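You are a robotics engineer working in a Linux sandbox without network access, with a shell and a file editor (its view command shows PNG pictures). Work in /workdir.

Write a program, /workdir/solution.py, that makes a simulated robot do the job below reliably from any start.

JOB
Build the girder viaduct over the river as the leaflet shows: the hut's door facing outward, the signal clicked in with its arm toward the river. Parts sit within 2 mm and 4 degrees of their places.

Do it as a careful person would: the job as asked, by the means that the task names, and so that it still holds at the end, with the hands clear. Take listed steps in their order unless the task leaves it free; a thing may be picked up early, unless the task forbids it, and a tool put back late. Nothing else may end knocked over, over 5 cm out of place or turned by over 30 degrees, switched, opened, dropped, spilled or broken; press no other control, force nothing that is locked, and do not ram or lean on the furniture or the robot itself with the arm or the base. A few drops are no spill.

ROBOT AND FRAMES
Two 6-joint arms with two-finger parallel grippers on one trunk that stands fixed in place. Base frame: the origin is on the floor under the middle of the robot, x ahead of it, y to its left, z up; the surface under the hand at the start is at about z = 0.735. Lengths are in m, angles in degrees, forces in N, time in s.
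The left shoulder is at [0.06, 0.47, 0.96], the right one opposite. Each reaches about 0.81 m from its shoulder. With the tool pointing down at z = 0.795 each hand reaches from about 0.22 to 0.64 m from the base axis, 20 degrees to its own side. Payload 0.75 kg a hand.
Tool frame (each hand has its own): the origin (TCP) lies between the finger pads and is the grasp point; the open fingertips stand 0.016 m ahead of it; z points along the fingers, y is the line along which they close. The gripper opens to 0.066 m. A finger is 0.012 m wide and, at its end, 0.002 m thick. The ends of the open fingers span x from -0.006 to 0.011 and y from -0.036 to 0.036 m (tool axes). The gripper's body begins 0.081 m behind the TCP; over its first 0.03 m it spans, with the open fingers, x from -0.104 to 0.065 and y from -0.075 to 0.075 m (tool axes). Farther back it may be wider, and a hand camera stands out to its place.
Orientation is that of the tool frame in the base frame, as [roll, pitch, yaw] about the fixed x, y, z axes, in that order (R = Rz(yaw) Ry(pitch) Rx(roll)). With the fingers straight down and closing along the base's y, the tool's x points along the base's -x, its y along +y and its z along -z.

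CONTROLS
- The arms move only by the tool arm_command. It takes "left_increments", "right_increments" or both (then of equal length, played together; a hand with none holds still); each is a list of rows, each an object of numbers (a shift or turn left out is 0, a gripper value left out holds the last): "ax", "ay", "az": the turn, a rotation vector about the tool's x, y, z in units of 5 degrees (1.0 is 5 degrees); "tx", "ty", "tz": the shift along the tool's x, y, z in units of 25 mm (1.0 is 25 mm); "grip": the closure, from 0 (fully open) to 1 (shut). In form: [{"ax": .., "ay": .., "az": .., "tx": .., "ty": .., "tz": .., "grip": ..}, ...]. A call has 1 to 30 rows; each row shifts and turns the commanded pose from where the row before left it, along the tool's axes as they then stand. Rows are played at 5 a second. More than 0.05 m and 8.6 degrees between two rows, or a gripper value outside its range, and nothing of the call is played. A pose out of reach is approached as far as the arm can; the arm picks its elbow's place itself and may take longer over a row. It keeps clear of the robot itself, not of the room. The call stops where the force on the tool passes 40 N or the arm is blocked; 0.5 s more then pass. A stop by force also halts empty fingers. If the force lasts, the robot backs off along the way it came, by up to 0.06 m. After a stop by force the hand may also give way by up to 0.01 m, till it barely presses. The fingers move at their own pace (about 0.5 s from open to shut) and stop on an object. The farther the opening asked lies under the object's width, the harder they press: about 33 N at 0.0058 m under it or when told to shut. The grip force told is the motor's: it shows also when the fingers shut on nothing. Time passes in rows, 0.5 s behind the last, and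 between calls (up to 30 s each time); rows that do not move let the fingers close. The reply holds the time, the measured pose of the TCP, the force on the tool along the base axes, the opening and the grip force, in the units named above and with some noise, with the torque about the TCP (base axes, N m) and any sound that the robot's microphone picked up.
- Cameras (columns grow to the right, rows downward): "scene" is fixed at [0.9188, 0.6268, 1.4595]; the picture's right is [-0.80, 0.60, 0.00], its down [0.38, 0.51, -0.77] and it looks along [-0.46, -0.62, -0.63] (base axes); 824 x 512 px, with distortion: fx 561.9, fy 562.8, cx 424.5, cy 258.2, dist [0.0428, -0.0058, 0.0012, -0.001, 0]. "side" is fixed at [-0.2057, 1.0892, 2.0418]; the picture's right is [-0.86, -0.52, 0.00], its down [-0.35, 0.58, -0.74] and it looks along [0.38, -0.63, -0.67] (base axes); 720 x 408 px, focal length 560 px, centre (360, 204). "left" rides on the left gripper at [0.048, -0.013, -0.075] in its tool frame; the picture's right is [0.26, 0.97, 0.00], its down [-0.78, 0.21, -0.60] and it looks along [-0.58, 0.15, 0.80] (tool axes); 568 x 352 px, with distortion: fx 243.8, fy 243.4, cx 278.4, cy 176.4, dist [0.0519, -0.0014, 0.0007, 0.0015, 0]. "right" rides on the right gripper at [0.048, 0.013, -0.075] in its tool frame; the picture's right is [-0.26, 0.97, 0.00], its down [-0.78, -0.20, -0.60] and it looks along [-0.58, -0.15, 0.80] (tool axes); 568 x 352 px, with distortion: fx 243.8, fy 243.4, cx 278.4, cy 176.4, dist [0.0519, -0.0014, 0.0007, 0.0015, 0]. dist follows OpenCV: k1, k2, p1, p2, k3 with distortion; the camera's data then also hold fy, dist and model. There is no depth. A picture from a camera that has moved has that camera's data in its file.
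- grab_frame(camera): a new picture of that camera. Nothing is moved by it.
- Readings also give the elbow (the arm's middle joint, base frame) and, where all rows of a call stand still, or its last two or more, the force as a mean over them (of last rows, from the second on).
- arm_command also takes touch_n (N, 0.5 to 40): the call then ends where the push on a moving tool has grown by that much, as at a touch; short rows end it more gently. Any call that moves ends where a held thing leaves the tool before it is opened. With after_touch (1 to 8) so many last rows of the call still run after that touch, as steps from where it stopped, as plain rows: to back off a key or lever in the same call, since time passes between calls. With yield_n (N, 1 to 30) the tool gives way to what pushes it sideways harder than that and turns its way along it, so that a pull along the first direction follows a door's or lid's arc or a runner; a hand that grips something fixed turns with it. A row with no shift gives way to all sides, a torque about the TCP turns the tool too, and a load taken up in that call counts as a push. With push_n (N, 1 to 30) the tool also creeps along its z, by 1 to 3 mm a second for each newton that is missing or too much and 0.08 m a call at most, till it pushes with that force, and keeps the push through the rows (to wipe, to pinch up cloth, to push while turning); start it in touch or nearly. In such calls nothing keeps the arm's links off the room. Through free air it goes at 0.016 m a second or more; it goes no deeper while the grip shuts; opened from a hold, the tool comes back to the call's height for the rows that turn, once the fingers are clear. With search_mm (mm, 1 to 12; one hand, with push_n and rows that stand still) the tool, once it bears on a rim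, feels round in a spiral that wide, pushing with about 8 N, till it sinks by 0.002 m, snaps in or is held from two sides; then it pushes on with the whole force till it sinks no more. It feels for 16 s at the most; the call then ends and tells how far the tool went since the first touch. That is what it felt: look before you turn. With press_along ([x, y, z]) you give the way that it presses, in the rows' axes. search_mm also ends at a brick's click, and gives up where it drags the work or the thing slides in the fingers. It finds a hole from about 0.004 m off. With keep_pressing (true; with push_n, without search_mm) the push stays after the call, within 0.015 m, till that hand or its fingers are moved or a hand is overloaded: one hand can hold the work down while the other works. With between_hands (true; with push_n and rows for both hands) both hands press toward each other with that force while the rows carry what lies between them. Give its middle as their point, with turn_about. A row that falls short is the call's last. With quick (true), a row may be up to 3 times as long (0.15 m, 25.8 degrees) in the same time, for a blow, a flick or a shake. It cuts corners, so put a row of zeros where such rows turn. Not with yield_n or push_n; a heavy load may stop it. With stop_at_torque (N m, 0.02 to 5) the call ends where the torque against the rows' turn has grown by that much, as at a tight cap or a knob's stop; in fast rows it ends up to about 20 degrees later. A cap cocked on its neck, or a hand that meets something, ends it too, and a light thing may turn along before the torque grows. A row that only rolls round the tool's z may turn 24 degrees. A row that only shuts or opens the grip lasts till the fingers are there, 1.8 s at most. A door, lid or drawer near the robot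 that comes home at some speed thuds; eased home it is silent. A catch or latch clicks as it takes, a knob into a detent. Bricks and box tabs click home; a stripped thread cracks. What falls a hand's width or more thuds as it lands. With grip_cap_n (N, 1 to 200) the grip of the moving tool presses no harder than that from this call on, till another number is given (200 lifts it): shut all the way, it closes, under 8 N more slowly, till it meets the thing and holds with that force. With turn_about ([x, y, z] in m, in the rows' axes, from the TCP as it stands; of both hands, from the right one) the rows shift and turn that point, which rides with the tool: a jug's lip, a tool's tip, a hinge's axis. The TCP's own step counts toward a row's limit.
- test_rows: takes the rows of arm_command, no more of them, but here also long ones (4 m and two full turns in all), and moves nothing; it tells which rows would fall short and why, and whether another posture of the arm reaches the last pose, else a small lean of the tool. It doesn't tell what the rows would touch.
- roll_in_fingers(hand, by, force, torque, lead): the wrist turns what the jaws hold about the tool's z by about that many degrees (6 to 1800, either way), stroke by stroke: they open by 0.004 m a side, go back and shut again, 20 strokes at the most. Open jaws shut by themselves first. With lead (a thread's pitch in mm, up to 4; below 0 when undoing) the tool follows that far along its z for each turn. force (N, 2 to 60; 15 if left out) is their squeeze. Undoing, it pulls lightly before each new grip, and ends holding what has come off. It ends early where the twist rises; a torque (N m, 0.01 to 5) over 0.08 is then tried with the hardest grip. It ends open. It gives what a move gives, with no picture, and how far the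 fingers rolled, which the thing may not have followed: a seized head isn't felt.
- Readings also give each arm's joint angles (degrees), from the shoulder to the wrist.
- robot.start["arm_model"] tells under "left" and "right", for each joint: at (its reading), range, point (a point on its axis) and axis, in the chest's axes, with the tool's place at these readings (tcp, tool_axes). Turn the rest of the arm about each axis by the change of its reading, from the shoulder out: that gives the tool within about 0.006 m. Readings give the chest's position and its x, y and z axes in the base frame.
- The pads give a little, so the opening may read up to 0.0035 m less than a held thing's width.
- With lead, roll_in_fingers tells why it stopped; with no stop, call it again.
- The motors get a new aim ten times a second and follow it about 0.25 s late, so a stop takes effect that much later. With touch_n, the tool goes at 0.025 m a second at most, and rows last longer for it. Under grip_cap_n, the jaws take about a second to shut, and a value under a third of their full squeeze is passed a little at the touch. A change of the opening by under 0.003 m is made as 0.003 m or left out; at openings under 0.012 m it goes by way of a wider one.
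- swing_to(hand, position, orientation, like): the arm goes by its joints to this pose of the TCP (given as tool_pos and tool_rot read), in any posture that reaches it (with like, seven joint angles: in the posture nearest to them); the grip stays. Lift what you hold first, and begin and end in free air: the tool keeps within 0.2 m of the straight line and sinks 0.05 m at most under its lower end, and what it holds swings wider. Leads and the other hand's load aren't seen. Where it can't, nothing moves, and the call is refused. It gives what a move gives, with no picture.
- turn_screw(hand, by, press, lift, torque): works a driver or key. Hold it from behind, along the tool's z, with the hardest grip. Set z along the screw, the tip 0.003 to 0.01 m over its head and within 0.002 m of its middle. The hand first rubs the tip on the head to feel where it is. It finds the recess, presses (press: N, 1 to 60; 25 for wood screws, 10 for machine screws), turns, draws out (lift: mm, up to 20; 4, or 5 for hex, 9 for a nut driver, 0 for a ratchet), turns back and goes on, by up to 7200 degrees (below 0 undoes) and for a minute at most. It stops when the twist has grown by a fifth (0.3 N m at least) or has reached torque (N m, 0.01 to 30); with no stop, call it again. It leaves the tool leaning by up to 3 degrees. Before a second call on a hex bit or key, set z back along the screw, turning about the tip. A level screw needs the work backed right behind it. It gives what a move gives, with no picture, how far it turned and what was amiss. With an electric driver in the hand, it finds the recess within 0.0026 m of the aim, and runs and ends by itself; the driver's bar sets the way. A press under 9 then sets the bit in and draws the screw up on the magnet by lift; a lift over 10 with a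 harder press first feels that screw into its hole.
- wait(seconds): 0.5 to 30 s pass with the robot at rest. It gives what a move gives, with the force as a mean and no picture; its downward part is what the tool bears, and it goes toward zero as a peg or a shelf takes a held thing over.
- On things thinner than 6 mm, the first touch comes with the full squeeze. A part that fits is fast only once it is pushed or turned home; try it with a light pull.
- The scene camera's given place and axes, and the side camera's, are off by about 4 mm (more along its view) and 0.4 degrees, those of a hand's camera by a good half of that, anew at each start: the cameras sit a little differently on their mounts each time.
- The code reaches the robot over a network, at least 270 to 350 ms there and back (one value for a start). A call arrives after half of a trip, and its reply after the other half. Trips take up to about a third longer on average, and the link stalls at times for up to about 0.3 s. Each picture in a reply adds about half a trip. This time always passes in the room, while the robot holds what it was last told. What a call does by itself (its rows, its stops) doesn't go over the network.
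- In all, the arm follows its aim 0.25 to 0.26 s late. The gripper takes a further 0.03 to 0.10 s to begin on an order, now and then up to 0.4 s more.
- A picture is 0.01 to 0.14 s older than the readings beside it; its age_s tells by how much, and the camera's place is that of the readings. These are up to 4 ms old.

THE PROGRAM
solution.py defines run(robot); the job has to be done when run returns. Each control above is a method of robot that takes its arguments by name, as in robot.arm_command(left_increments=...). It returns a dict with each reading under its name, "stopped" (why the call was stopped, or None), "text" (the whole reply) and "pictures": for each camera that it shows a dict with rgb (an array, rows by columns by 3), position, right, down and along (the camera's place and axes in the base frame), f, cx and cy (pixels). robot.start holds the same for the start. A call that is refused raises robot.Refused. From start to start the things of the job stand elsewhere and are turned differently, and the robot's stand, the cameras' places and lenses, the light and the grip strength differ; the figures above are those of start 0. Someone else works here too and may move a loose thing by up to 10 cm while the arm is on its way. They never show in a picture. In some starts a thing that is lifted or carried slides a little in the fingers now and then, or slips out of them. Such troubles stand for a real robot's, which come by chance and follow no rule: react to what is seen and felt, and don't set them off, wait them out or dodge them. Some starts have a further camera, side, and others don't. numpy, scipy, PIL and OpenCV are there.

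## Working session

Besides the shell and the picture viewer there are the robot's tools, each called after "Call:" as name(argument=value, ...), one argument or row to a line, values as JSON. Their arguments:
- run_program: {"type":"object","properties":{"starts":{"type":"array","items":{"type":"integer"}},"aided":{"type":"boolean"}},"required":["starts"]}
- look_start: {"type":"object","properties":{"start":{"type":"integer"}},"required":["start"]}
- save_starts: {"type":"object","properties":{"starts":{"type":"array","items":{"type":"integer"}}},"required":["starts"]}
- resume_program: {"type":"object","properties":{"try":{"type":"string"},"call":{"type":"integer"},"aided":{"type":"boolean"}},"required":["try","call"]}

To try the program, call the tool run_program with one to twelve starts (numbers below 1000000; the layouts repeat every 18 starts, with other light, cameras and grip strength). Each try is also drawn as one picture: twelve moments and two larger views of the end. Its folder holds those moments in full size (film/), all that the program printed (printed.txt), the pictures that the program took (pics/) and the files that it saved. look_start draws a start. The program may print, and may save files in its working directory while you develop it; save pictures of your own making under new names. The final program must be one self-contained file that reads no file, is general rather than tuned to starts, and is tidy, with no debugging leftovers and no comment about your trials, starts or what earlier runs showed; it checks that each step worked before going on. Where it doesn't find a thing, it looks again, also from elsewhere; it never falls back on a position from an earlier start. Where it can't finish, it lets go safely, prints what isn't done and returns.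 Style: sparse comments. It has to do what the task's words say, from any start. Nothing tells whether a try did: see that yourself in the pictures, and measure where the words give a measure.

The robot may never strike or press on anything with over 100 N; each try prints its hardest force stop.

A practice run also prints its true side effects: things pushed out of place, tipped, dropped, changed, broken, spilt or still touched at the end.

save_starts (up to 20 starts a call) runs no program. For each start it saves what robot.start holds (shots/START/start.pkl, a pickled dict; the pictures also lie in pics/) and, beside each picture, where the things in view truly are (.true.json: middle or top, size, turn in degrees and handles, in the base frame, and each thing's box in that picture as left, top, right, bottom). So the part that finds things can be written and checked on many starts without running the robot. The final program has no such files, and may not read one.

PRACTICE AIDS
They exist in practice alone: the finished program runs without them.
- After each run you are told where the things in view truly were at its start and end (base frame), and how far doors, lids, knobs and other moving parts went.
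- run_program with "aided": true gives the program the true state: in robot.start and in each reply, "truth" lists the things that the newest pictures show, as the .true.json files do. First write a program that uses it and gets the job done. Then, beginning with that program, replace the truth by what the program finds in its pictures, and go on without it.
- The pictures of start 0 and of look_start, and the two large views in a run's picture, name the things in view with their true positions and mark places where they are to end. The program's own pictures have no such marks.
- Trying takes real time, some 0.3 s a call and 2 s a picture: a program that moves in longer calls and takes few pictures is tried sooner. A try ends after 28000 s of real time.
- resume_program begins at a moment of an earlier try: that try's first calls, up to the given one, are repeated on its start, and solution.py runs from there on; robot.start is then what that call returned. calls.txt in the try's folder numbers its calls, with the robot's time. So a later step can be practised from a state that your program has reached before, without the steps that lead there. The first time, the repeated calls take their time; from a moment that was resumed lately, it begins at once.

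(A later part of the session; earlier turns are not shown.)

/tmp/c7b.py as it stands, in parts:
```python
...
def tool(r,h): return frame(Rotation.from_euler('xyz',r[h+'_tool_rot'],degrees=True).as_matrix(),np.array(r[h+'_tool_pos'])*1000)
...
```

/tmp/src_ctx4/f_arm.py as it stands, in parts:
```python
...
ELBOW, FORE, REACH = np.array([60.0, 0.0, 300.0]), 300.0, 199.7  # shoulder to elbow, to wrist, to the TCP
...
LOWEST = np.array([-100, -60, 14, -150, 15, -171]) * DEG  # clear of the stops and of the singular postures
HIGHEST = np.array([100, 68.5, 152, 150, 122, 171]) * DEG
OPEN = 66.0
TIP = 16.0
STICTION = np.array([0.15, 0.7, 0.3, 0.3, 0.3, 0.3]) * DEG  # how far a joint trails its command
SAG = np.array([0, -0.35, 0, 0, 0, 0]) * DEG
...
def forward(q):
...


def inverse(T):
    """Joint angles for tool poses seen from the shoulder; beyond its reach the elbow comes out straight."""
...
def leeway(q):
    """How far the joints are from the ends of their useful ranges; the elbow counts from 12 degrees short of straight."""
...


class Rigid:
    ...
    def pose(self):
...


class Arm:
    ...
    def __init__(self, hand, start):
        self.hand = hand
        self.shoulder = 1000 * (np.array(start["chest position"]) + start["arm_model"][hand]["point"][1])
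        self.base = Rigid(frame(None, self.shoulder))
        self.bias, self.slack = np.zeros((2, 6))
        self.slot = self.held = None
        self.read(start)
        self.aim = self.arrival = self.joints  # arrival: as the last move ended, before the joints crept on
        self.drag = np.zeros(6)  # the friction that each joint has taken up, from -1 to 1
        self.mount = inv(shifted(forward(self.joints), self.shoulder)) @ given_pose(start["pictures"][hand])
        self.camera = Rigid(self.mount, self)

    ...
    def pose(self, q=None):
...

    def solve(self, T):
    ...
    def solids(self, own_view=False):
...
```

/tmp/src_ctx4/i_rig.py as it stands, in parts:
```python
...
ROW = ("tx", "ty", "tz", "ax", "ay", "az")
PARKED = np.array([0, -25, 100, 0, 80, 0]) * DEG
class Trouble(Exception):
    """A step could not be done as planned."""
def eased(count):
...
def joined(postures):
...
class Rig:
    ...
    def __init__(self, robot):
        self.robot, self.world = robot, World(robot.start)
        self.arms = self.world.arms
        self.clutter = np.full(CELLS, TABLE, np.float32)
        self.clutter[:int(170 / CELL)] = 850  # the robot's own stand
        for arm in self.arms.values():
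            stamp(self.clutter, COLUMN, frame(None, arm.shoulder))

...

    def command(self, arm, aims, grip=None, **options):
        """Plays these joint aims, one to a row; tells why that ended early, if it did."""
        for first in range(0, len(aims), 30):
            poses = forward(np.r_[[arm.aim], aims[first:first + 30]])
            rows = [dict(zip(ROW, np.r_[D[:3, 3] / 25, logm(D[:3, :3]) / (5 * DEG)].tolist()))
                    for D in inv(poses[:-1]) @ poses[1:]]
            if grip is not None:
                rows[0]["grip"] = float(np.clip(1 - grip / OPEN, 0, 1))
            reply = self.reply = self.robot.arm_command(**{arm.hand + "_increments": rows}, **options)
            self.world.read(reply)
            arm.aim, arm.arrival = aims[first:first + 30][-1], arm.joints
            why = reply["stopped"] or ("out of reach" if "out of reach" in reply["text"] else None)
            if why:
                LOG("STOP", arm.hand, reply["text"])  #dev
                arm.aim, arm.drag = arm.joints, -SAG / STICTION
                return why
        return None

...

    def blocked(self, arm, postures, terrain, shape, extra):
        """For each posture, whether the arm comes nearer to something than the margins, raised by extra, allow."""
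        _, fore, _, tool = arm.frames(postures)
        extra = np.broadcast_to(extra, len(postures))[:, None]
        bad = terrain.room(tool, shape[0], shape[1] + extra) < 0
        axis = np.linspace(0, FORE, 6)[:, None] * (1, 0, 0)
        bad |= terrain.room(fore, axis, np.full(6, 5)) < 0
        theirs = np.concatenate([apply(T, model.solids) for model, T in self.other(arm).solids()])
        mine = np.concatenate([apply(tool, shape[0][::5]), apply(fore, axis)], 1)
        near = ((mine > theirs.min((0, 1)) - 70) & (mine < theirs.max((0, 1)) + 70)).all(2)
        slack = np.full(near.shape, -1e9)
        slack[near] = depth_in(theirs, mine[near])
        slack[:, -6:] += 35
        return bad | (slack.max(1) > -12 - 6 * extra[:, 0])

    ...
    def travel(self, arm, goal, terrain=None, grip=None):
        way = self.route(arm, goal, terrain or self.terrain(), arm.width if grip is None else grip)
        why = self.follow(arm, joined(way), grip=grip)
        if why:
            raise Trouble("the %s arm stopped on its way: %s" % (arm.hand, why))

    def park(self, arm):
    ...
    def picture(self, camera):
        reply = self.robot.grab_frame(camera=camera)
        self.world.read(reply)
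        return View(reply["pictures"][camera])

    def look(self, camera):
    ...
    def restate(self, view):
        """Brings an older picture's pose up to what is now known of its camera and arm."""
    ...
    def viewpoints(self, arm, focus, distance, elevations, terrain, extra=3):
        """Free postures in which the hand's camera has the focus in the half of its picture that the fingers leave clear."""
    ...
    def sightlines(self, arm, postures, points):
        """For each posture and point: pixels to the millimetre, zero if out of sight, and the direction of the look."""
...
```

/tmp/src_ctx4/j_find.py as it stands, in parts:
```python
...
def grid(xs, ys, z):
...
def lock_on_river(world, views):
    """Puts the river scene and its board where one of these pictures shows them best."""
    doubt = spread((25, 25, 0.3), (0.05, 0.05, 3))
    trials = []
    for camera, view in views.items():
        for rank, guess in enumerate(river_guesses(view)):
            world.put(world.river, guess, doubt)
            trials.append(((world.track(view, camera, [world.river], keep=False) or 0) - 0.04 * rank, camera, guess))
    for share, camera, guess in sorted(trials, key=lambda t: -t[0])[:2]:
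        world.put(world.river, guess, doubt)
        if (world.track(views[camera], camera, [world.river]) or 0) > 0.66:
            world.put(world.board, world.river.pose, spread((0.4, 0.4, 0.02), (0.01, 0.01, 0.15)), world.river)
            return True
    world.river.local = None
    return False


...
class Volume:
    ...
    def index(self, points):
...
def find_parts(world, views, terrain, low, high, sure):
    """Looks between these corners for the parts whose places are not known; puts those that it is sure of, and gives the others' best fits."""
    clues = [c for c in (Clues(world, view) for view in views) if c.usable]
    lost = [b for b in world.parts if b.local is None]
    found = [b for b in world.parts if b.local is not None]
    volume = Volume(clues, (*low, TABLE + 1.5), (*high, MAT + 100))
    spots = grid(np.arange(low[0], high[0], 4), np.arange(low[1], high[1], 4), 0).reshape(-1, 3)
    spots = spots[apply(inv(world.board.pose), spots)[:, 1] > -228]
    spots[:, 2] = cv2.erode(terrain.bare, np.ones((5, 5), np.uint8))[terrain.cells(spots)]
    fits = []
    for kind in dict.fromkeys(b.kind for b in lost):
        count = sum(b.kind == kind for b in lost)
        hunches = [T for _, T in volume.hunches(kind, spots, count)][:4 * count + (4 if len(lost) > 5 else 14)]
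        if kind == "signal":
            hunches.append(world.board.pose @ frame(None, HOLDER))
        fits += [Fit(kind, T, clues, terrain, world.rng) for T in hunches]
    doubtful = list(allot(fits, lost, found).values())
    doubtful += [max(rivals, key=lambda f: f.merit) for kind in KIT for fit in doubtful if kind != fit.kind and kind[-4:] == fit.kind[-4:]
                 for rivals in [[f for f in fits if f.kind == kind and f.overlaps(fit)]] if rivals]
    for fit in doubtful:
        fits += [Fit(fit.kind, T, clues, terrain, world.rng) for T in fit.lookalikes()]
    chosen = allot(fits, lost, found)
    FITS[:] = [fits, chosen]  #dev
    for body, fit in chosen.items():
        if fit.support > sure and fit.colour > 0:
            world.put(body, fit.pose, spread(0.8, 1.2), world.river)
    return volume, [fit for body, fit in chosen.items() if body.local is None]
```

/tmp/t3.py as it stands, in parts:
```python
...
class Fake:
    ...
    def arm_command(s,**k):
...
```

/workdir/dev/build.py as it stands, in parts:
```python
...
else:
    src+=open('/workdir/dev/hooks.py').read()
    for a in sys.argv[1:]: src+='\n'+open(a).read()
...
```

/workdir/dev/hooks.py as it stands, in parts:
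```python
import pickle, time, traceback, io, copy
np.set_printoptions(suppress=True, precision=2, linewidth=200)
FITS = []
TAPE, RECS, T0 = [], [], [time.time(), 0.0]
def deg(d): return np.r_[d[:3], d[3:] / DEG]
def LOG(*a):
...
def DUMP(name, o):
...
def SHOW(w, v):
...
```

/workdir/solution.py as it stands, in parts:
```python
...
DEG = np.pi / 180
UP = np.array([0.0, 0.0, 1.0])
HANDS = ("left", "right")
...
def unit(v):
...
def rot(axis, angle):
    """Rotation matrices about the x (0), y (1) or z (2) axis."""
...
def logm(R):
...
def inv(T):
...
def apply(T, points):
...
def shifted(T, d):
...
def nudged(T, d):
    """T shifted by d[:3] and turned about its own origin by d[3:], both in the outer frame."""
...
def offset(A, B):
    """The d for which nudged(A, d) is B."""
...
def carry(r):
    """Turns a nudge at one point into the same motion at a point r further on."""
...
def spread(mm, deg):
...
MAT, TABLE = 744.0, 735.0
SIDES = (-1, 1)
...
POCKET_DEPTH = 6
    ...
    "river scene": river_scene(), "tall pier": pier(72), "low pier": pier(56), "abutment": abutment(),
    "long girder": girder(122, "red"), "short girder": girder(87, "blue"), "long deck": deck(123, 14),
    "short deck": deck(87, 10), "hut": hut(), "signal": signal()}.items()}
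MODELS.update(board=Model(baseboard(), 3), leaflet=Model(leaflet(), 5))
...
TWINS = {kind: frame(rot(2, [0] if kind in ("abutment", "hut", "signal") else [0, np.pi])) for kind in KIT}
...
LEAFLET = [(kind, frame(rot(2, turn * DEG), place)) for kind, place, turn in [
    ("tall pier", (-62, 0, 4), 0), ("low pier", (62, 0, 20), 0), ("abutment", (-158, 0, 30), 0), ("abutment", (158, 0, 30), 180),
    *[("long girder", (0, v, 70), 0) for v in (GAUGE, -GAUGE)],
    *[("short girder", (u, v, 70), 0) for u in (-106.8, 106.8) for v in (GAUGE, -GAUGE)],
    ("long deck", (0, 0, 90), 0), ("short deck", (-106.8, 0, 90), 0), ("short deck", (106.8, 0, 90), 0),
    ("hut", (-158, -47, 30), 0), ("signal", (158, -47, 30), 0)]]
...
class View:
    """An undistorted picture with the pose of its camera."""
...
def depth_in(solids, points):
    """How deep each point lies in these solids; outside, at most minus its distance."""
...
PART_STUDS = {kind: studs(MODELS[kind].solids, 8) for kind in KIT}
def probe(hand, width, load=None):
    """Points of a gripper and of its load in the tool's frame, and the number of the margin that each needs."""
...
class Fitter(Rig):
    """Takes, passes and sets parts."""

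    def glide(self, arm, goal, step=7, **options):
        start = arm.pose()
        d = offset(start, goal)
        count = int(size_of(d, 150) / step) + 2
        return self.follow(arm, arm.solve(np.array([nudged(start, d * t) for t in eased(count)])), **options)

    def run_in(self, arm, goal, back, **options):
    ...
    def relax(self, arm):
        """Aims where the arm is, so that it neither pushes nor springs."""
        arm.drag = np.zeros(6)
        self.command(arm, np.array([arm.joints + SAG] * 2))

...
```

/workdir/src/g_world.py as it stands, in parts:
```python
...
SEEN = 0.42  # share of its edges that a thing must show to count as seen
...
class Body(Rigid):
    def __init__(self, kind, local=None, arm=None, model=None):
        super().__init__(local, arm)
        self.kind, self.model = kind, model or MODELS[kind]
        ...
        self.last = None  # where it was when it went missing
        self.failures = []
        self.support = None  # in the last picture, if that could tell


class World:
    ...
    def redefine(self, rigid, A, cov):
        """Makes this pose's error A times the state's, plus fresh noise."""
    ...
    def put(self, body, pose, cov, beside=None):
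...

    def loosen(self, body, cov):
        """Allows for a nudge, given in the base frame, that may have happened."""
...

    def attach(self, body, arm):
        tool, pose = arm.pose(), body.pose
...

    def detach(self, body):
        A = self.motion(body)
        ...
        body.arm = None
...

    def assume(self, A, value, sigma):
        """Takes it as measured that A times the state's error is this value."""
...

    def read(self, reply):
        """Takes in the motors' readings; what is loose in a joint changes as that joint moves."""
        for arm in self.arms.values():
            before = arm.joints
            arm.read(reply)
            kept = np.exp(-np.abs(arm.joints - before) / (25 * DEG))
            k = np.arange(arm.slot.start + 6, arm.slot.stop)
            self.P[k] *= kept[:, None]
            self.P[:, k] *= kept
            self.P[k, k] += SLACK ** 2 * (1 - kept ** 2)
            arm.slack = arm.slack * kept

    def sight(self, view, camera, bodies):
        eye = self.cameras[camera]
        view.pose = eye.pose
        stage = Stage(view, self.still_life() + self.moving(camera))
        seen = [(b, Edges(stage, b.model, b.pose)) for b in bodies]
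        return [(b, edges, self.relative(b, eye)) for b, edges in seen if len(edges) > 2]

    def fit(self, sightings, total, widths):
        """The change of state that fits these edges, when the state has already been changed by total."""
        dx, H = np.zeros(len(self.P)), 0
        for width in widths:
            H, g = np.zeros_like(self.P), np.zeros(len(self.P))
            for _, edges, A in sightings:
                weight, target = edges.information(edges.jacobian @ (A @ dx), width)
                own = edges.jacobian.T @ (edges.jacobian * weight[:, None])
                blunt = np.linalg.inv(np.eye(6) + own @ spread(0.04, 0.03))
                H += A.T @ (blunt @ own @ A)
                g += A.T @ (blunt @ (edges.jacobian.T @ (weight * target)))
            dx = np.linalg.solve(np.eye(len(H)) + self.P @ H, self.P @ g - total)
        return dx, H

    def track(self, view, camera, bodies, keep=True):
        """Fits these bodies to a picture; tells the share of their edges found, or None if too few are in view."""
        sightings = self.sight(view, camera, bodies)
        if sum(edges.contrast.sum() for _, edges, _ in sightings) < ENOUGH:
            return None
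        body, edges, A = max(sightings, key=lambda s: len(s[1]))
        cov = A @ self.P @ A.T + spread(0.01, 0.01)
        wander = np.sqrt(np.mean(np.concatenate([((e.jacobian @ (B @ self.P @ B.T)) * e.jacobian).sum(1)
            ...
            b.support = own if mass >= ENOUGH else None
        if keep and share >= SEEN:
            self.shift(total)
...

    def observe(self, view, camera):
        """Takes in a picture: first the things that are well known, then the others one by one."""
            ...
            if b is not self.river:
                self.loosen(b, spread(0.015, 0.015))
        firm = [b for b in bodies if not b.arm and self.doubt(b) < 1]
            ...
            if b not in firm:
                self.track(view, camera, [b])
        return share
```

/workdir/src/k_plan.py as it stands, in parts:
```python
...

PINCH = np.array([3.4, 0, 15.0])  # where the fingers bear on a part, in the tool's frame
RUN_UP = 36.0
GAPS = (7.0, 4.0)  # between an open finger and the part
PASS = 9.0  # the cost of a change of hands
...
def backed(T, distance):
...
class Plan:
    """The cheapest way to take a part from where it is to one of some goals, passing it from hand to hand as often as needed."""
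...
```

```bash
cd /workdir && python - <<'EOF'
def sub(f,a,b,n=1):
    s=open(f).read(); assert a in s,(f,a); open(f,'w').write(s.replace(a,b,n))
def between(f,a,b,new):
    s=open(f).read(); i=s.index(a); j=s.index(b,i) if b else len(s); open(f,'w').write(s[:i]+new+s[j:])
f='src/f_arm.py'
sub(f,"TIP = 16.0\n","PINCH = np.array([3.4, 0, 15.0])  # where the fingers bear on a part, in the tool's frame\n")
sub(f,"        self.slot = self.held = None\n","        self.slot = self.held = self.gripped = None\n        self.free = True  # not pressed off its aim by a touch\n")
sub('src/k_plan.py',"PINCH = np.array([3.4, 0, 15.0])  # where the fingers bear on a part, in the tool's frame\n","")
f='src/g_world.py'
between(f,"    def loosen(","    def attach(",'''    def loosen(self, body, mm, deg):
        """Allows for a slide and a turn of about this much; a held part turns most easily about the pinch."""
        if body.arm:
            C = carry(body.local[:3, 3] - PINCH)
            self.P[body.slot, body.slot] += C @ spread((mm, mm / 4, mm), (deg / 4, deg, deg / 4)) @ C.T
        else:
            self.P[body.slot, body.slot] += spread((mm, mm, mm / 2), (deg / 2, deg / 2, deg))

    def lose(self, body):
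        body.last, body.step, body.misses = body.pose[:3, 3], None, 0
        if body.arm:
            body.arm.held = None
        body.local = body.arm = None

''')
between(f,"    def attach(","    def detach(",'''    def attach(self, body, arm, grasp):
        """Notes that the fingers have centred and squared this part."""
        local = inv(arm.pose()) @ body.pose
        if body.arm:
            body.arm.held = None
        pinch = apply(local @ grasp, PINCH[None])[0]
        turn = np.cross(local[:3, :3] @ grasp[:3, 1], (0, 1, 0))
        C = carry(local[:3, 3] - pinch)
        body.local, body.arm = nudged(local, C @ np.r_[0, -pinch[1], 0, turn]), arm
        arm.held, arm.gripped = body, arm.width
        self.redefine(body, 0, C @ spread((1, 0.5, 1), (1.5, 2, 1)) @ C.T)

''')
between(f,"    def assume(","    def read(","")
sub(f,"def track(self, view, camera, bodies, keep=True):","def track(self, view, camera, bodies, least=SEEN):")
sub(f,"if keep and share >= SEEN:","if share >= least:")
sub(f,"        self.failures = []\n","        self.failures, self.misses = [], 0\n")
sub(f,"self.loosen(b, spread(0.015, 0.015))","self.loosen(b, 0.02, 0.02)")
sub(f,'''                self.track(view, camera, [b])
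        return share
''','''                self.track(view, camera, [b])
        return share

    def rethink(self, view, body, mm, deg):
        """Keeps a bigger move of this body if the picture clearly fits that better."""
        P, support = self.P.copy(), body.support
        self.loosen(body, mm, deg)
        least = max((support or 0) + 0.05, 0.5)
        if (self.track(view, view.camera, [body], least) or 0) < least:
            self.P, body.support = P, support
        else:  #dev
            LOG("   rethought", body.kind, support, body.support)  #dev
''')
sub('src/j_find.py',"[world.river], keep=False)","[world.river], np.inf)")
f='src/i_rig.py'
between(f,"    def command(","    def blocked(",'''    def read(self, reply):
        self.world.read(reply)
        for arm in self.arms.values():
            if arm.held and arm.width < arm.gripped / 2:
                kind = arm.held.kind
                self.world.lose(arm.held)
                raise Trouble("the %s slipped out of the %s hand" % (kind, arm.hand))

    def command(self, arm, aims, grip=None, **options):
        """Plays these joint aims, one to a row; only a call with options is meant to end early."""
        for first in range(0, len(aims), 30):
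            poses = forward(np.r_[[arm.aim], aims[first:first + 30]])
            rows = [dict(zip(ROW, np.r_[D[:3, 3] / 25, logm(D[:3, :3]) / (5 * DEG)].tolist()))
                    for D in inv(poses[:-1]) @ poses[1:]]
            if grip is not None:
                rows[0]["grip"] = float(np.clip(1 - grip / OPEN, 0, 1))
            try:
                reply = self.robot.arm_command(**{arm.hand + "_increments": rows}, **options)
            except self.robot.Refused as refusal:
                raise Trouble("the %s arm refuses: %s" % (arm.hand, refusal))
            why = reply["stopped"] or ("out of reach" if "out of reach" in reply["text"] else None)
            LOG("STOP", arm.hand, reply["text"]) if why or options or "ound" in reply["text"] else None  #dev
            try:
                self.read(reply)
            finally:
                arm.aim, arm.arrival = aims[first:first + 30][-1], arm.joints
                if why:
                    arm.aim, arm.drag = arm.joints, -SAG / STICTION
            if why and not options:
                raise Trouble("the %s arm stopped: %s" % (arm.hand, why))
        return reply

    def aims_for(self, arm, postures):
        """Aims that lead through these postures, making up for the friction of each joint that turns back."""
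        if arm.free:
            arm.aim = arm.arrival + SAG + STICTION * arm.drag
        aims, arm.free = [], True
        for step, q in zip(np.diff(np.r_[[arm.joints], postures], axis=0), postures):
            arm.drag = np.clip(arm.drag + np.clip(step / (0.03 * DEG), -1, 1), -1, 1)
            aims.append(q + SAG + STICTION * arm.drag)
        return np.array(aims)

    def follow(self, arm, postures, grip=None):
        self.command(arm, self.aims_for(arm, postures), grip)

''')
sub(f,'''        theirs = np.concatenate([apply(T, model.solids) for model, T in self.other(arm).solids()])
''','''        if arm.held:  # keep it over the table, in case it should fall
            bad |= (apply(inv(self.world.board.pose), tool[:, :3, 3])[:, 1] < -205) & (extra[:, 0] > 2)
        other = self.other(arm)
        theirs = other.solids() + ([(other.held.model, other.held.pose)] if other.held else [])
        theirs = np.concatenate([apply(T, model.solids) for model, T in theirs])
''')
sub(f,"slack.max(1) > -12 - 6 * extra[:, 0])","slack.max(1) > -3 - 9 * extra[:, 0])")
sub(f,'''        why = self.follow(arm, joined(way), grip=grip)
        if why:
            raise Trouble("the %s arm stopped on its way: %s" % (arm.hand, why))
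''','''        self.follow(arm, joined(way), grip)
''')
sub(f,'''        reply = self.robot.grab_frame(camera=camera)
        self.world.read(reply)
''','''        reply = self.robot.grab_frame(camera=camera)
        self.read(reply)
''')
EOF
cat > src/l_skills.py <<'EOF'


# ---------------------------------------------------------------- handling a part

SPARE = np.array([0.3, 1.0, 0.5, 0.4, 0.4, 0.5]) * DEG  # more than the play of each joint
AROUND = rot(2, np.arange(12) * 30 * DEG)[:, :, 0]
WALLS = {"short girder": 26, "short deck": 12}  # height of the abutment's wall, past which these have to sink


def sole(kind):
    points = PART_STUDS[kind]
    return points[points[:, 2] < 0.1]


class Fitter(Rig):
    """Takes, passes and sets parts."""

    def glide(self, arm, goal, step=6):
        start = arm.pose()
        d = offset(start, goal)
        count = int(np.linalg.norm(d * (1, 1, 1, 150, 150, 150)) / step) + 2
        self.follow(arm, arm.solve(np.array([nudged(start, d * t) for t in eased(count)])))

    def line_up(self, arm, goal, back, sides):
        """Stops behind the goal and a little aside, so that no joint has to turn back on the way in; gives that side."""
        q = arm.solve(goal)
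        starts = arm.solve(np.array([shifted(goal, back + side) for side in sides]))
        runs, straight = q - starts, q - arm.solve(shifted(goal, back))
        merit = np.where(np.abs(straight) > 0.4 * DEG, runs * np.sign(straight), np.abs(runs))
        k = np.argmax((merit / (0.15, 0.4, 0.6, 1, 0.6, 1))[:, [0, 1, 2, 4]].min(1))
        start, top = starts[k], starts[k] - np.sign(runs[k]) * SPARE
        rise = max(0, (arm.pose(start) - arm.pose())[:3, 3] @ unit(back))
        clear = arm.solve(shifted(arm.pose(), rise * unit(back)))
        legs = [np.linspace(a, b, 2 + int(np.abs(b - a).max() / (2.5 * DEG)) + 1)[1:] for a, b in ((arm.joints, clear), (clear, top))]
        aims = self.aims_for(arm, np.concatenate(legs[int(rise == 0):] + [np.linspace(top, start, 5)]))
        a, b = forward(aims[-2:])  # the controller saves up small turns: leave it half way between its limits
        centred = inverse(nudged(b, np.r_[0, 0, 0, 0.27 * DEG * unit(offset(a, b)[3:])]))
        self.command(arm, np.insert(aims, -1, centred, 0))
        return sides[k]

    def inch(self, arm, target, point):
        """Brings a point that rides with the tool to the target, by a plain shift that does not turn the waist back."""
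        move = target - apply(arm.pose(arm.arrival), point[None])[0]
        A = forward(arm.aim)
        waist = inverse(shifted(A, move))[0] - arm.aim[0]
        if waist * arm.drag[0] < 0:
            move -= waist * np.cross(UP, A[:3, 3] - REACH * A[:3, 2])
        shares = np.linspace(0, 1, 2 + int(np.linalg.norm(move) / 3.5))[1:]
        self.command(arm, np.array([inverse(shifted(A, move * t)) for t in shares]))

    def set_grip(self, arm, width):
        self.command(arm, np.array([arm.aim]), width)

    def relax(self, arm):
        """Aims where the arm is, so that it neither pushes nor springs."""
        arm.drag, arm.free = np.zeros(6), False
        self.command(arm, np.array([arm.joints + SAG] * 2))

    def check(self, arm, body, mm, deg):
        """Looks at a part that may have moved about this much; tells whether it was seen."""
        world = self.world
        before = inv(arm.pose()) @ body.pose  #dev
        world.loosen(body, mm, deg)
        view = self.last_view = self.look(arm.hand)
        for other in world.parts:
            if other.local is None or other.support is None:
                continue
            if other.support < (0.62 if other is body else 0.4):
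                world.rethink(view, other, 5, 12 if other.arm else 6)
            other.misses = other.misses + 1 if other.support < 0.3 else 0
        LOG("look", arm.hand, view.share, body.kind, body.support, "moved", degs(offset(before, inv(arm.pose()) @ body.pose)), [(b.kind, round(float(b.support), 2)) for b in world.parts if b.local is not None and b.support is not None and b.support < 0.5] or "")  #dev
        SHOW(world, view)  #dev
        return (body.support or 0) >= SEEN

    def withdraw(self, arm, gap):
        self.set_grip(arm, min(arm.width + 2 * gap + 1, OPEN))
        self.glide(arm, backed(arm.pose(), RUN_UP), 5)

    def take(self, arm, body, grasp, width, gap):
        """Shuts the fingers on a part, from this pose of the tool on it."""
        self.travel(arm, arm.solve(backed(body.pose @ grasp, RUN_UP)), grip=min(width + 2 * gap, OPEN))
        if not self.check(arm, body, 1, 1.5):
            if not body.arm:
                self.world.lose(body)
            raise Trouble("the %s is not where it was" % body.kind)
        goal = body.pose @ grasp
        try:
            side = self.line_up(arm, goal, -22 * goal[:3, 2], 2.2 * AROUND @ goal[:3, :3].T)
            for back, keep in ((13, 0.5), (5, 0.15), (0, 0)):
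                self.inch(arm, backed(goal, back)[:3, 3] + keep * side, np.zeros(3))
            miss = (inv(goal) @ arm.pose())[:3, 3]
            self.set_grip(arm, 0)
            LOG("shut", arm.width, width, miss)  #dev
            if not -3.5 < arm.width - width < 1.5 + 0.1 * width or arm.width < 1.5:
                self.set_grip(arm, min(width + 2 * gap, OPEN))
                raise Trouble("the fingers did not shut on the " + body.kind)
        except Trouble:
            self.glide(arm, backed(arm.pose(), RUN_UP), 5)
            if body.local is not None:
                self.world.loosen(body, 3, 5)
            raise

    def pick(self, plan):
        (arm, k, _), body = plan.legs[0], plan.body
        grasp = inv(body.pose) @ plan.picks[arm].tools[k]
        self.park(self.other(arm))
        body.failures.append((arm, "take", plan.poses[k]))
        self.take(arm, body, grasp, plan.widths[k], plan.picks[arm].gaps[k])
        body.failures.pop()
        self.world.attach(body, arm, plan.poses[k])
        self.glide(arm, shifted(arm.pose(), 28 * UP), 5)
        self.check(arm, body, 0.5, 2)

    def hand_over(self, plan):
        (taker, k, air), body = plan.legs[1], plan.body
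        giver = body.arm
        self.park(taker)
        self.travel(giver, giver.solve(air @ inv(body.local)))
        self.check(giver, body, 1, 3)
        body.failures.append((taker, "pass", plan.poses[k]))
        self.take(taker, body, plan.poses[k], plan.widths[k], GAPS[0])
        body.failures.pop()
        self.world.attach(body, taker, plan.poses[k])
        giver.free = False
        self.withdraw(giver, GAPS[0])
        self.check(taker, body, 0.5, 2)
        self.park(giver)

    def bedding(self, kind, place):
        """How far the parts on which this one will rest stand off their own places."""
        world, feet = self.world, apply(place, sole(kind)) - UP
        shifts = [np.zeros(3)]
        for body in world.parts:
            if body.step is not None:
                actual = inv(world.river.pose) @ body.pose
                nominal = misfit(body.step, actual)[1]
                under = feet[depth_in(body.model.solids, apply(inv(nominal), feet)) > -2]
                if len(under):
                    shifts += 2 * [(apply(actual @ inv(nominal), under) - under).mean(0)]
        return np.mean(shifts, 0) * (1, 1, 0)

    def peck(self, arm, body, place):
        """Lowers the held part once onto its place, given in the river's frame; tells whether it seems to have gone in."""
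        river = self.world.river
        wall = WALLS.get(body.kind, POCKET_DEPTH)
        sides = 2.6 * AROUND if wall == POCKET_DEPTH else np.array([(-1.4 * np.sign(place[0, 3]), 5 * s, 0) for s in SIDES])

        def miss():
            return offset(river.pose @ place, body.pose)

        def lower(height, aside=0):
            self.inch(arm, (river.pose @ place)[:3, 3] + height * UP + aside, body.local[:3, 3])
            LOG("      ", height, degs(miss()))  #dev

        for _ in range(3):
            goal = shifted(river.pose @ place, POCKET_DEPTH * UP) @ inv(body.local)
            side = self.line_up(arm, goal, (wall + 7) * UP, sides @ river.pose[:3, :3].T)
            if not self.sighted:
                self.sighted = self.check(arm, body, 0.5, 2.5)
            LOG("   top", degs(miss()))  #dev
            ends = np.cross(miss()[3:], sole(body.kind) @ body.pose[:3, :3].T)
            if np.abs(ends[:, :2]).max() < 0.3 and np.abs(miss()[3:5]).max() < 0.9 * DEG:
                break
        self.sighted = False
        for height in sorted({wall + 8.5, wall + 5.5, wall + 2.5, min(wall + 2.5, 20.5), 11.5, 8.5}, reverse=True):
            lower(height, side * ((height - 7) / (wall + 6)) ** 1.5)
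            if wall - 6 < height < wall:
                self.check(arm, body, 0.3, 2)
            if miss()[2] > height + 3 or np.abs(miss()[3:]).max() > 2 * DEG:
                arm.free = False
                return False
        lower(2.5)
        arm.free = False
        if miss()[2] > 4.6:
            return False
        lower(-1)
        return True

    def seat(self, plan, step):
        world, body, arm = self.world, plan.body, plan.body.arm
        place = inv(world.river.pose) @ plan.end
        place = shifted(place, self.bedding(body.kind, LEAFLET[step][1]))
        body.failures.append((arm, "set", inv(body.local)))
        above = shifted(world.river.pose @ place, (WALLS.get(body.kind, POCKET_DEPTH) + 20) * UP)
        self.travel(arm, arm.solve(above @ inv(body.local)))
        self.sighted = self.check(arm, body, 1, 3)
        for n in range(14):
            vary = 0.32 * np.sqrt(max(n - 1, 0)) * rot(2, 2.4 * n)[:, 0]
            if self.peck(arm, body, shifted(place, vary)):
                if body.kind == "signal":
                    self.click(arm, body)
                self.sighted = self.check(arm, body, 0.7, 2.5)
                feet = sole(body.kind)
                proud = (apply(inv(world.river.pose) @ body.pose, feet) - apply(place, feet))[:, 2].max()
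                LOG("   proud", proud, degs(offset(world.river.pose @ place, body.pose)))  #dev
                if proud < 3.2:
                    break
                self.sighted = False
        else:
            self.glide(arm, above @ inv(body.local))
            raise Trouble("the %s does not go in" % body.kind)
        LOG("IN", body.kind, "after", n + 1)  #dev
        body.failures.pop()
        self.let_go(arm, body, plan.gap, world.river.pose @ misfit(step, inv(world.river.pose) @ body.pose)[1])
        LOG("   misfit", degs(offset(misfit(step, inv(world.river.pose) @ body.pose)[1], inv(world.river.pose) @ body.pose)))  #dev
        if body.local is None or misfit(step, inv(world.river.pose) @ body.pose)[0] > 1:
            raise Trouble("the %s does not sit right" % body.kind)
        body.step = step

    def click(self, arm, body):
        down = (arm.pose()[:3, :3].T @ -UP).tolist()
        for force in (10, 20, 30):
            self.command(arm, np.array([arm.aim] * 10), push_n=force, press_along=down)
            self.check(arm, body, 0.7, 2.5)
            LOG("   click", force, degs(offset(self.world.river.pose @ LEAFLET[-1][1], body.pose)))  #dev

    def let_go(self, arm, body, gap, rest):
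        """Leaves the held part, which should come to rest in this pose, and looks whether it has."""
        world = self.world
        self.relax(arm)
        arm.held = None
        world.put(body, rest, spread(0.3, 0.5), world.river)
        self.withdraw(arm, gap)
        if not self.check(arm, body, 1, 1.5):
            world.lose(body)


def misfit(step, pose):
    """How far a pose in the river's frame is off this step's place, 1 being as much as is safe, and the nearest right pose."""
    kind, place = LEAFLET[step]
    places = place @ TWINS[kind]
    errors = [max(np.linalg.norm(d[:3]) / 1.6, np.linalg.norm(d[3:]) / (3 * DEG)) for d in (offset(T, pose) for T in places)]
    return min(errors), places[np.argmin(errors)]
EOF
cat > src/m_main.py <<'EOF'


# ---------------------------------------------------------------- the job

class Builder(Fitter):
    """Finds the kit and builds it up, step by step."""

    def overhead(self):
        """The free space if anything might stand anywhere."""
        terrain = self.terrain()
        terrain.layers = np.maximum(terrain.layers, MAT + 125)
        return terrain

    def rise(self, arm, terrain):
        """Takes a hand up by the shortest way into the free space of this terrain."""
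        shape, T = probe(arm.hand, arm.width), arm.pose()
        inward = unit((arm.base.local[:3, 3] - T[:3, 3]) * (1, 1, 0))
        moves = sorted((h * UP + d * inward for h in range(0, 300, 30) for d in (0, 50, 110)), key=np.linalg.norm)
        postures = np.clip(arm.solve(np.array([shifted(T, move) for move in moves])), LOWEST, HIGHEST)
        postures = postures[~self.blocked(arm, postures, terrain, shape, 1)]
        if not len(postures) or np.abs(postures[0] - arm.joints).max() > DEG:
            self.travel(arm, postures[0] if len(postures) else PARKED)

    def survey(self, points, count):
        """Pictures from above that show these points from several sides."""
        rng, terrain = self.world.rng, self.overhead()
        options = []
        for arm in self.arms.values():
            self.rise(arm, terrain)
            spots = points[rng.permutation(len(points))[:min(24, 2 * count)]]
            q = np.concatenate([self.viewpoints(arm, spot, rng.uniform(250, 285) / np.sin(dip * DEG), [dip], terrain)
                                for spot in spots for dip in (55, 75)])
            q = q[rng.permutation(len(q))[:700]]
            sharp, lines = self.sightlines(arm, q, points)
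            options += [(arm, *option) for option in zip(q, np.minimum(sharp / 0.75, 1) ** 2, lines)]
        if not options:
            return []
        sharp, lines = (np.array([option[k] for option in options], np.float32) for k in (2, 3))
        need, chosen = np.ones_like(sharp), []
        for _ in range(count):
            k = np.argmax((sharp * need).sum(1))
            chosen.append(options[k][:2])
            alike = np.exp(((lines * lines[k]).sum(2) - 1) / 0.15)
            need *= 1 - sharp[k] * (0.55 + 0.42 * alike)
        views = []
        for arm in self.arms.values():
            todo = [q for owner, q in chosen if owner is arm]
            if todo:
                self.park(self.other(arm))
            while todo:
                k = np.argmin([np.abs(q - arm.joints).sum() for q in todo])
                self.travel(arm, todo.pop(k), terrain, grip=14)
                views.append(self.look(arm.hand))
        return views

    def missing(self):
        return [b for b in self.world.parts if b.local is None]

    def search(self, centre=None, radius=130):
        """Looks for the missing parts around a place, or all over the table."""
        world = self.world
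        local = grid(np.arange(-490, 491, 28), np.arange(-230, 181, 28), 0).reshape(-1, 3)
        points = apply(world.river.pose, local[(local[:, 1] < 116) | (np.abs(local[:, 0]) > 210)])
        if centre is not None:
            distance = np.linalg.norm((points - centre)[:, :2], axis=1)
            points = points[distance < distance.min() + radius]
        views = self.survey(points, 14 if centre is None else 4)
        if centre is None:
            for arm in self.arms.values():
                self.park(arm)
        views.append(self.look("scene"))
        low, high = points.min(0)[:2] - 20, points.max(0)[:2] + 20
        for sure, again in ((0.7, False), (0.62, False), (0.56, True)):
            if again and doubtful:
                views += self.survey(np.array([fit.pose[:3, 3] for fit in doubtful]), 1 + 2 * min(len(doubtful), 3))
            elif again:
                break
            for view in views:
                self.restate(view)
            doubtful = find_parts(world, views, self.terrain(), low, high, sure)
            LOG("search", centre, sure, "missing", [b.kind for b in self.missing()], [(f.kind, round(float(f.support), 2)) for f in doubtful])  #dev
            if not self.missing():
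                break

    def get_bearings(self):
        world = self.world
        views = {camera: View(picture) for camera, picture in self.robot.start["pictures"].items()}
        for hand in HANDS:
            world.track(views[hand], hand, world.jaws[hand])
        lock_on_river(world, views)
        for camera, view in views.items():
            world.observe(view, camera)
        self.search()

    def open_steps(self):
        return sorted(set(range(len(LEAFLET))) - {b.step for b in self.world.parts})

    def advance(self, step):
        """Does the next thing that this step of the leaflet needs."""
        world = self.world
        kind, place = LEAFLET[step]
        held = [b for b in world.parts if b.arm]
        if not held:
            for body in world.parts:
                if body.local is not None and body.misses > 2:
                    LOG("gone", body.kind)  #dev
                    world.lose(body)
            for body in self.missing():
                if body.local is None and body.last is not None:
                    centre, body.last = body.last, None
                    self.search(centre)
        loose = held or [b for b in world.parts if b.kind == kind and b.step is None and b.local is not None]
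        if not loose:
            self.search()
            raise Trouble("no %s was in sight" % kind)
        goals = world.river.pose @ place @ TWINS[kind]
        plans = []
        for body in sorted(loose, key=lambda b: -(inv(world.river.pose) @ b.pose)[0, 3] * np.sign(place[0, 3])):
            if all(plan.cost > PASS for plan in plans):
                plans.append(Plan(self, body, goals, self.terrain([body])))
        plan = min(plans, key=lambda p: p.cost)
        LOG("PLAN", step, kind, DESC(plan))  #dev
        if not plan.legs:
            raise Trouble("no way to bring the %s to its place" % kind)
        if not held:
            self.pick(plan)
        elif len(plan.legs) > 1:
            self.hand_over(plan)
        else:
            self.seat(plan, step)
            DUMP("s%d" % (step + 1), self)  #dev

    def build(self):
        setbacks = 0
        while self.open_steps() and setbacks < 8:
            try:
                self.advance(self.open_steps()[0])
            except Trouble as trouble:
                LOG("TROUBLE", trouble)  #dev
                setbacks += 1
        for arm in self.arms.values():
            self.park(arm)


def run(robot):
    builder = Builder(robot)
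    builder.get_bearings()
    DUMP("s0", builder)  #dev
    builder.build()
EOF
python - <<'EOF'
def sub(f,a,b,n=1):
    s=open(f).read(); assert a in s,(f,a); open(f,'w').write(s.replace(a,b,n))
sub('/workdir/src/j_find.py',"    return volume, [fit for body","    return [fit for body")
sub('/workdir/src/i_rig.py',"        self.arms = self.world.arms\n","        self.arms = self.world.arms\n        self.sighted = False\n")
sub('/workdir/dev/hooks.py',"def deg(d): return np.r_[d[:3], d[3:] / DEG]","""def degs(d): return " ".join("%.1f" % x for x in np.r_[d[:3], d[3:] / DEG])
def DESC(p):
    out = ['%s w%.0f c%s' % (a.hand[0], p.widths[k], np.round(apply(p.poses[k], PINCH[None])[0]).astype(int).tolist()) for a, k, _ in p.legs]
    if p.legs:
        a, k, _ = p.legs[-1]; T = p.end @ p.poses[k]
        out.append('lean %.0f tilt %.0f lee %.0f gap %.0f' % (np.linalg.norm(offset(p.end, p.goal)[3:]) / DEG, np.arccos(-T[2, 2]) / DEG, leeway(a.solve(T)) / DEG, p.gap))
    return ' > '.join(out) + ' cost %.1f' % p.cost""")
sub('/workdir/dev/hooks.py',"np.set_printoptions(suppress=True, precision=2","np.set_printoptions(suppress=True, precision=1")
EOF
python dev/build.py && python -c "
import solution" && echo ok
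```

```text
2171 lines
ok
```

Call:
run_program(
  starts=[3,8,4],
)

```text
start 3: the program ran to its end; ended at 2040 s after 1065 calls; force stops 1, the hardest at 50 N; side effects: via signal is still touched; via deck0 is still touched; picture: runs/019_start3/film.png
truly, at the start (base frame, m): tall pier middle [0.329, 0.278, 0.78], turned 91.0 degrees; low pier middle [0.57, 0.278, 0.772], turned -45.0 degrees; abutment middle [0.629, -0.258, 0.78], turned -151.0 degrees; abutment middle [0.533, -0.299, 0.78], turned -111.0 degrees; long girder middle [0.345, 0.05, 0.757], turned -90.0 degrees; short girder middle [0.308, 0.187, 0.757], turned -116.0 degrees; short girder middle [0.345, -0.09, 0.757], turned -90.0 degrees; long girder middle [0.596, 0.174, 0.757], turned 90.0 degrees; short girder middle [0.363, 0.315, 0.757], turned -176.0 degrees; short girder middle [0.393, -0.09, 0.757], turned -90.0 degrees; long track deck middle [0.438, 0.466, 0.746], turned 161.0 degrees; short track deck middle [0.39, -0.211, 0.75], turned -153.0 degrees; short track deck middle [0.361, -0.321, 0.75], turned 14.0 degrees; brick hut middle [0.304, 0.109, 0.765], turned 0.0 degrees; semaphore signal middle [0.44, 0.298, 0.798], turned -90.0 degrees; river scene middle [0.505, 0.05, 0.766], turned -90.0 degrees
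truly, at the end (base frame, m): tall pier middle [0.508, 0.109, 0.784], turned -90.0 degrees; low pier middle [0.509, -0.016, 0.792], turned -90.0 degrees; abutment middle [0.509, -0.113, 0.811], turned -90.0 degrees; abutment middle [0.507, 0.205, 0.81], turned 90.0 degrees; long girder middle [0.494, 0.046, 0.827], turned -90.0 degrees; short girder middle [0.494, 0.153, 0.827], turned 90.0 degrees; short girder middle [0.495, -0.063, 0.828], turned 90.0 degrees; long girder middle [0.522, 0.047, 0.827], turned 90.0 degrees; short girder middle [0.522, 0.153, 0.827], turned -90.0 degrees; short girder middle [0.523, -0.063, 0.829], turned 90.0 degrees; long track deck middle [0.508, 0.047, 0.84], turned -90.0 degrees; short track deck middle [0.508, -0.063, 0.843], turned -91.0 degrees; short track deck middle [0.508, 0.153, 0.84], turned -89.0 degrees; brick hut middle [0.46, 0.205, 0.795], turned -90.0 degrees; semaphore signal middle [0.46, -0.112, 0.831], turned -89.0 degrees; river scene middle [0.508, 0.047, 0.766], turned -90.0 degrees
Traceback (most recent call last):
  File "solution.py", line 2152, in run
    try: inner(Proxy(robot))
         ~~~~~^^^^^^^^^^^^^^
  File "solution.py", line 2101, in run
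    builder.build()
    ~~~~~~~~~~~~~^^
  File "solution.py", line 2094, in build
    self.park(arm)
    ~~~~~~~~~^^^^^
  File "solution.py", line 1205, in park
    self.travel(arm, PARKED)
    ~~~~~~~~~~~^^^^^^^^^^^^^
  File "solution.py", line 1200, in travel
    way = self.route(arm, goal, terrain or self.terrain(), arm.width if grip is None else grip)
  File "solution.py", line 1197, in route
    raise Trouble("no free way for the %s arm" % arm.hand)
<run_path>.Trouble: no free way for the left arm

start 8: the program ran to its end; ended at 1779 s after 935 calls; force stops 1, the hardest at 40 N; side effects: viaduct board is still touched; picture: runs/019_start8/film.png
truly, at the start (base frame, m): tall pier middle [0.475, 0.296, 0.78], turned -113.0 degrees; low pier middle [0.576, 0.294, 0.772], turned -16.0 degrees; abutment middle [0.585, -0.3, 0.78], turned -103.0 degrees; abutment middle [0.366, -0.407, 0.78], turned 82.0 degrees; long girder middle [0.295, -0.05, 0.757], turned -90.0 degrees; short girder middle [0.295, 0.09, 0.757], turned -90.0 degrees; short girder middle [0.295, -0.19, 0.757], turned -90.0 degrees; long girder middle [0.343, -0.05, 0.757], turned -90.0 degrees; short girder middle [0.348, 0.198, 0.757], turned -93.0 degrees; short girder middle [0.343, -0.19, 0.757], turned -90.0 degrees; long track deck middle [0.266, 0.294, 0.75], turned -91.0 degrees; short track deck middle [0.322, -0.297, 0.75], turned 83.0 degrees; short track deck middle [0.54, -0.412, 0.75], turned 81.0 degrees; brick hut middle [0.385, 0.308, 0.765], turned 132.0 degrees; semaphore signal middle [0.39, 0.198, 0.798], turned -90.0 degrees; river scene middle [0.455, -0.05, 0.766], turned -90.0 degrees
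truly, at the end (base frame, m): tall pier middle [0.456, 0.012, 0.784], turned 90.0 degrees; low pier middle [0.456, -0.111, 0.792], turned -90.0 degrees; abutment middle [0.456, -0.207, 0.81], turned -90.0 degrees; abutment middle [0.456, 0.109, 0.81], turned 90.0 degrees; long girder middle [0.442, -0.049, 0.827], turned 90.0 degrees; short girder middle [0.442, 0.057, 0.827], turned 90.0 degrees; short girder middle [0.442, -0.156, 0.827], turned 90.0 degrees; long girder middle [0.47, -0.049, 0.827], turned -90.0 degrees; short girder middle [0.47, 0.057, 0.827], turned -90.0 degrees; short girder middle [0.47, -0.156, 0.827], turned 90.0 degrees; long track deck middle [0.457, -0.049, 0.84], turned 90.0 degrees; short track deck middle [0.456, 0.058, 0.84], turned 90.0 degrees; short track deck middle [0.456, -0.155, 0.84], turned 90.0 degrees; brick hut middle [0.409, 0.108, 0.795], turned -90.0 degrees; semaphore signal middle [0.409, -0.2, 0.828], turned -90.0 degrees; river scene middle [0.456, -0.049, 0.766], turned -90.0 degrees
Traceback (most recent call last):
  File "solution.py", line 2152, in run
    try: inner(Proxy(robot))
         ~~~~~^^^^^^^^^^^^^^
  File "solution.py", line 2101, in run
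    builder.build()
    ~~~~~~~~~~~~~^^
  File "solution.py", line 2094, in build
    self.park(arm)
    ~~~~~~~~~^^^^^
  File "solution.py", line 1205, in park
    self.travel(arm, PARKED)
    ~~~~~~~~~~~^^^^^^^^^^^^^
  File "solution.py", line 1200, in travel
    way = self.route(arm, goal, terrain or self.terrain(), arm.width if grip is None else grip)
  File "solution.py", line 1197, in route
    raise Trouble("no free way for the %s arm" % arm.hand)
<run_path>.Trouble: no free way for the right arm

start 4: the program ran to its end; ended at 834 s after 348 calls; force stops 0; side effects: none; picture: runs/019_start4/film.png
truly, at the start (base frame, m): tall pier middle [0.383, 0.276, 0.78], turned 172.0 degrees; low pier middle [0.45, 0.343, 0.772], turned 87.0 degrees; abutment middle [0.535, -0.19, 0.78], turned 90.0 degrees; abutment middle [0.613, -0.326, 0.78], turned -30.0 degrees; long girder middle [0.345, 0.05, 0.757], turned -90.0 degrees; short girder middle [0.345, 0.19, 0.757], turned -90.0 degrees; short girder middle [0.373, -0.096, 0.757], turned -86.0 degrees; long girder middle [0.422, 0.113, 0.757], turned 92.0 degrees; short girder middle [0.307, 0.162, 0.757], turned -110.0 degrees; short girder middle [0.419, -0.083, 0.757], turned -84.0 degrees; long track deck middle [0.467, 0.422, 0.75], turned -171.0 degrees; short track deck middle [0.539, -0.31, 0.75], turned 103.0 degrees; short track deck middle [0.435, -0.225, 0.75], turned -90.0 degrees; brick hut middle [0.572, 0.425, 0.765], turned -78.0 degrees; semaphore signal middle [0.44, 0.298, 0.798], turned -90.0 degrees; river scene middle [0.505, 0.05, 0.766], turned -90.0 degrees
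truly, at the end (base frame, m): tall pier middle [0.505, 0.141, 0.776], turned 90.0 degrees; low pier middle [0.505, -0.015, 0.793], turned -90.0 degrees; abutment middle [0.505, -0.108, 0.81], turned -90.0 degrees; abutment middle [0.505, 0.208, 0.81], turned 90.0 degrees; long girder middle [0.508, 0.063, 0.802], turned -88.0 degrees; short girder middle [0.345, 0.19, 0.757], turned -90.0 degrees; short girder middle [0.373, -0.096, 0.757], turned -86.0 degrees; long girder middle [0.495, 0.051, 0.78], turned 98.0 degrees; short girder middle [0.307, 0.162, 0.757], turned -110.0 degrees; short girder middle [0.419, -0.083, 0.757], turned -84.0 degrees; long track deck middle [0.467, 0.422, 0.75], turned -171.0 degrees; short track deck middle [0.539, -0.31, 0.75], turned 103.0 degrees; short track deck middle [0.435, -0.225, 0.75], turned -90.0 degrees; brick hut middle [0.572, 0.425, 0.765], turned -78.0 degrees; semaphore signal middle [0.44, 0.298, 0.798], turned -90.0 degrees; river scene middle [0.505, 0.05, 0.766], turned -90.0 degrees
Traceback (most recent call last):
  File "solution.py", line 2152, in run
    try: inner(Proxy(robot))
         ~~~~~^^^^^^^^^^^^^^
  File "solution.py", line 2101, in run
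    builder.build()
    ~~~~~~~~~~~~~^^
  File "solution.py", line 2094, in build
    self.park(arm)
    ~~~~~~~~~^^^^^
  File "solution.py", line 1205, in park
    self.travel(arm, PARKED)
    ~~~~~~~~~~~^^^^^^^^^^^^^
  File "solution.py", line 1200, in travel
    way = self.route(arm, goal, terrain or self.terrain(), arm.width if grip is None else grip)
  File "solution.py", line 1197, in route
    raise Trouble("no free way for the %s arm" % arm.hand)
<run_path>.Trouble: no free way for the left arm
```

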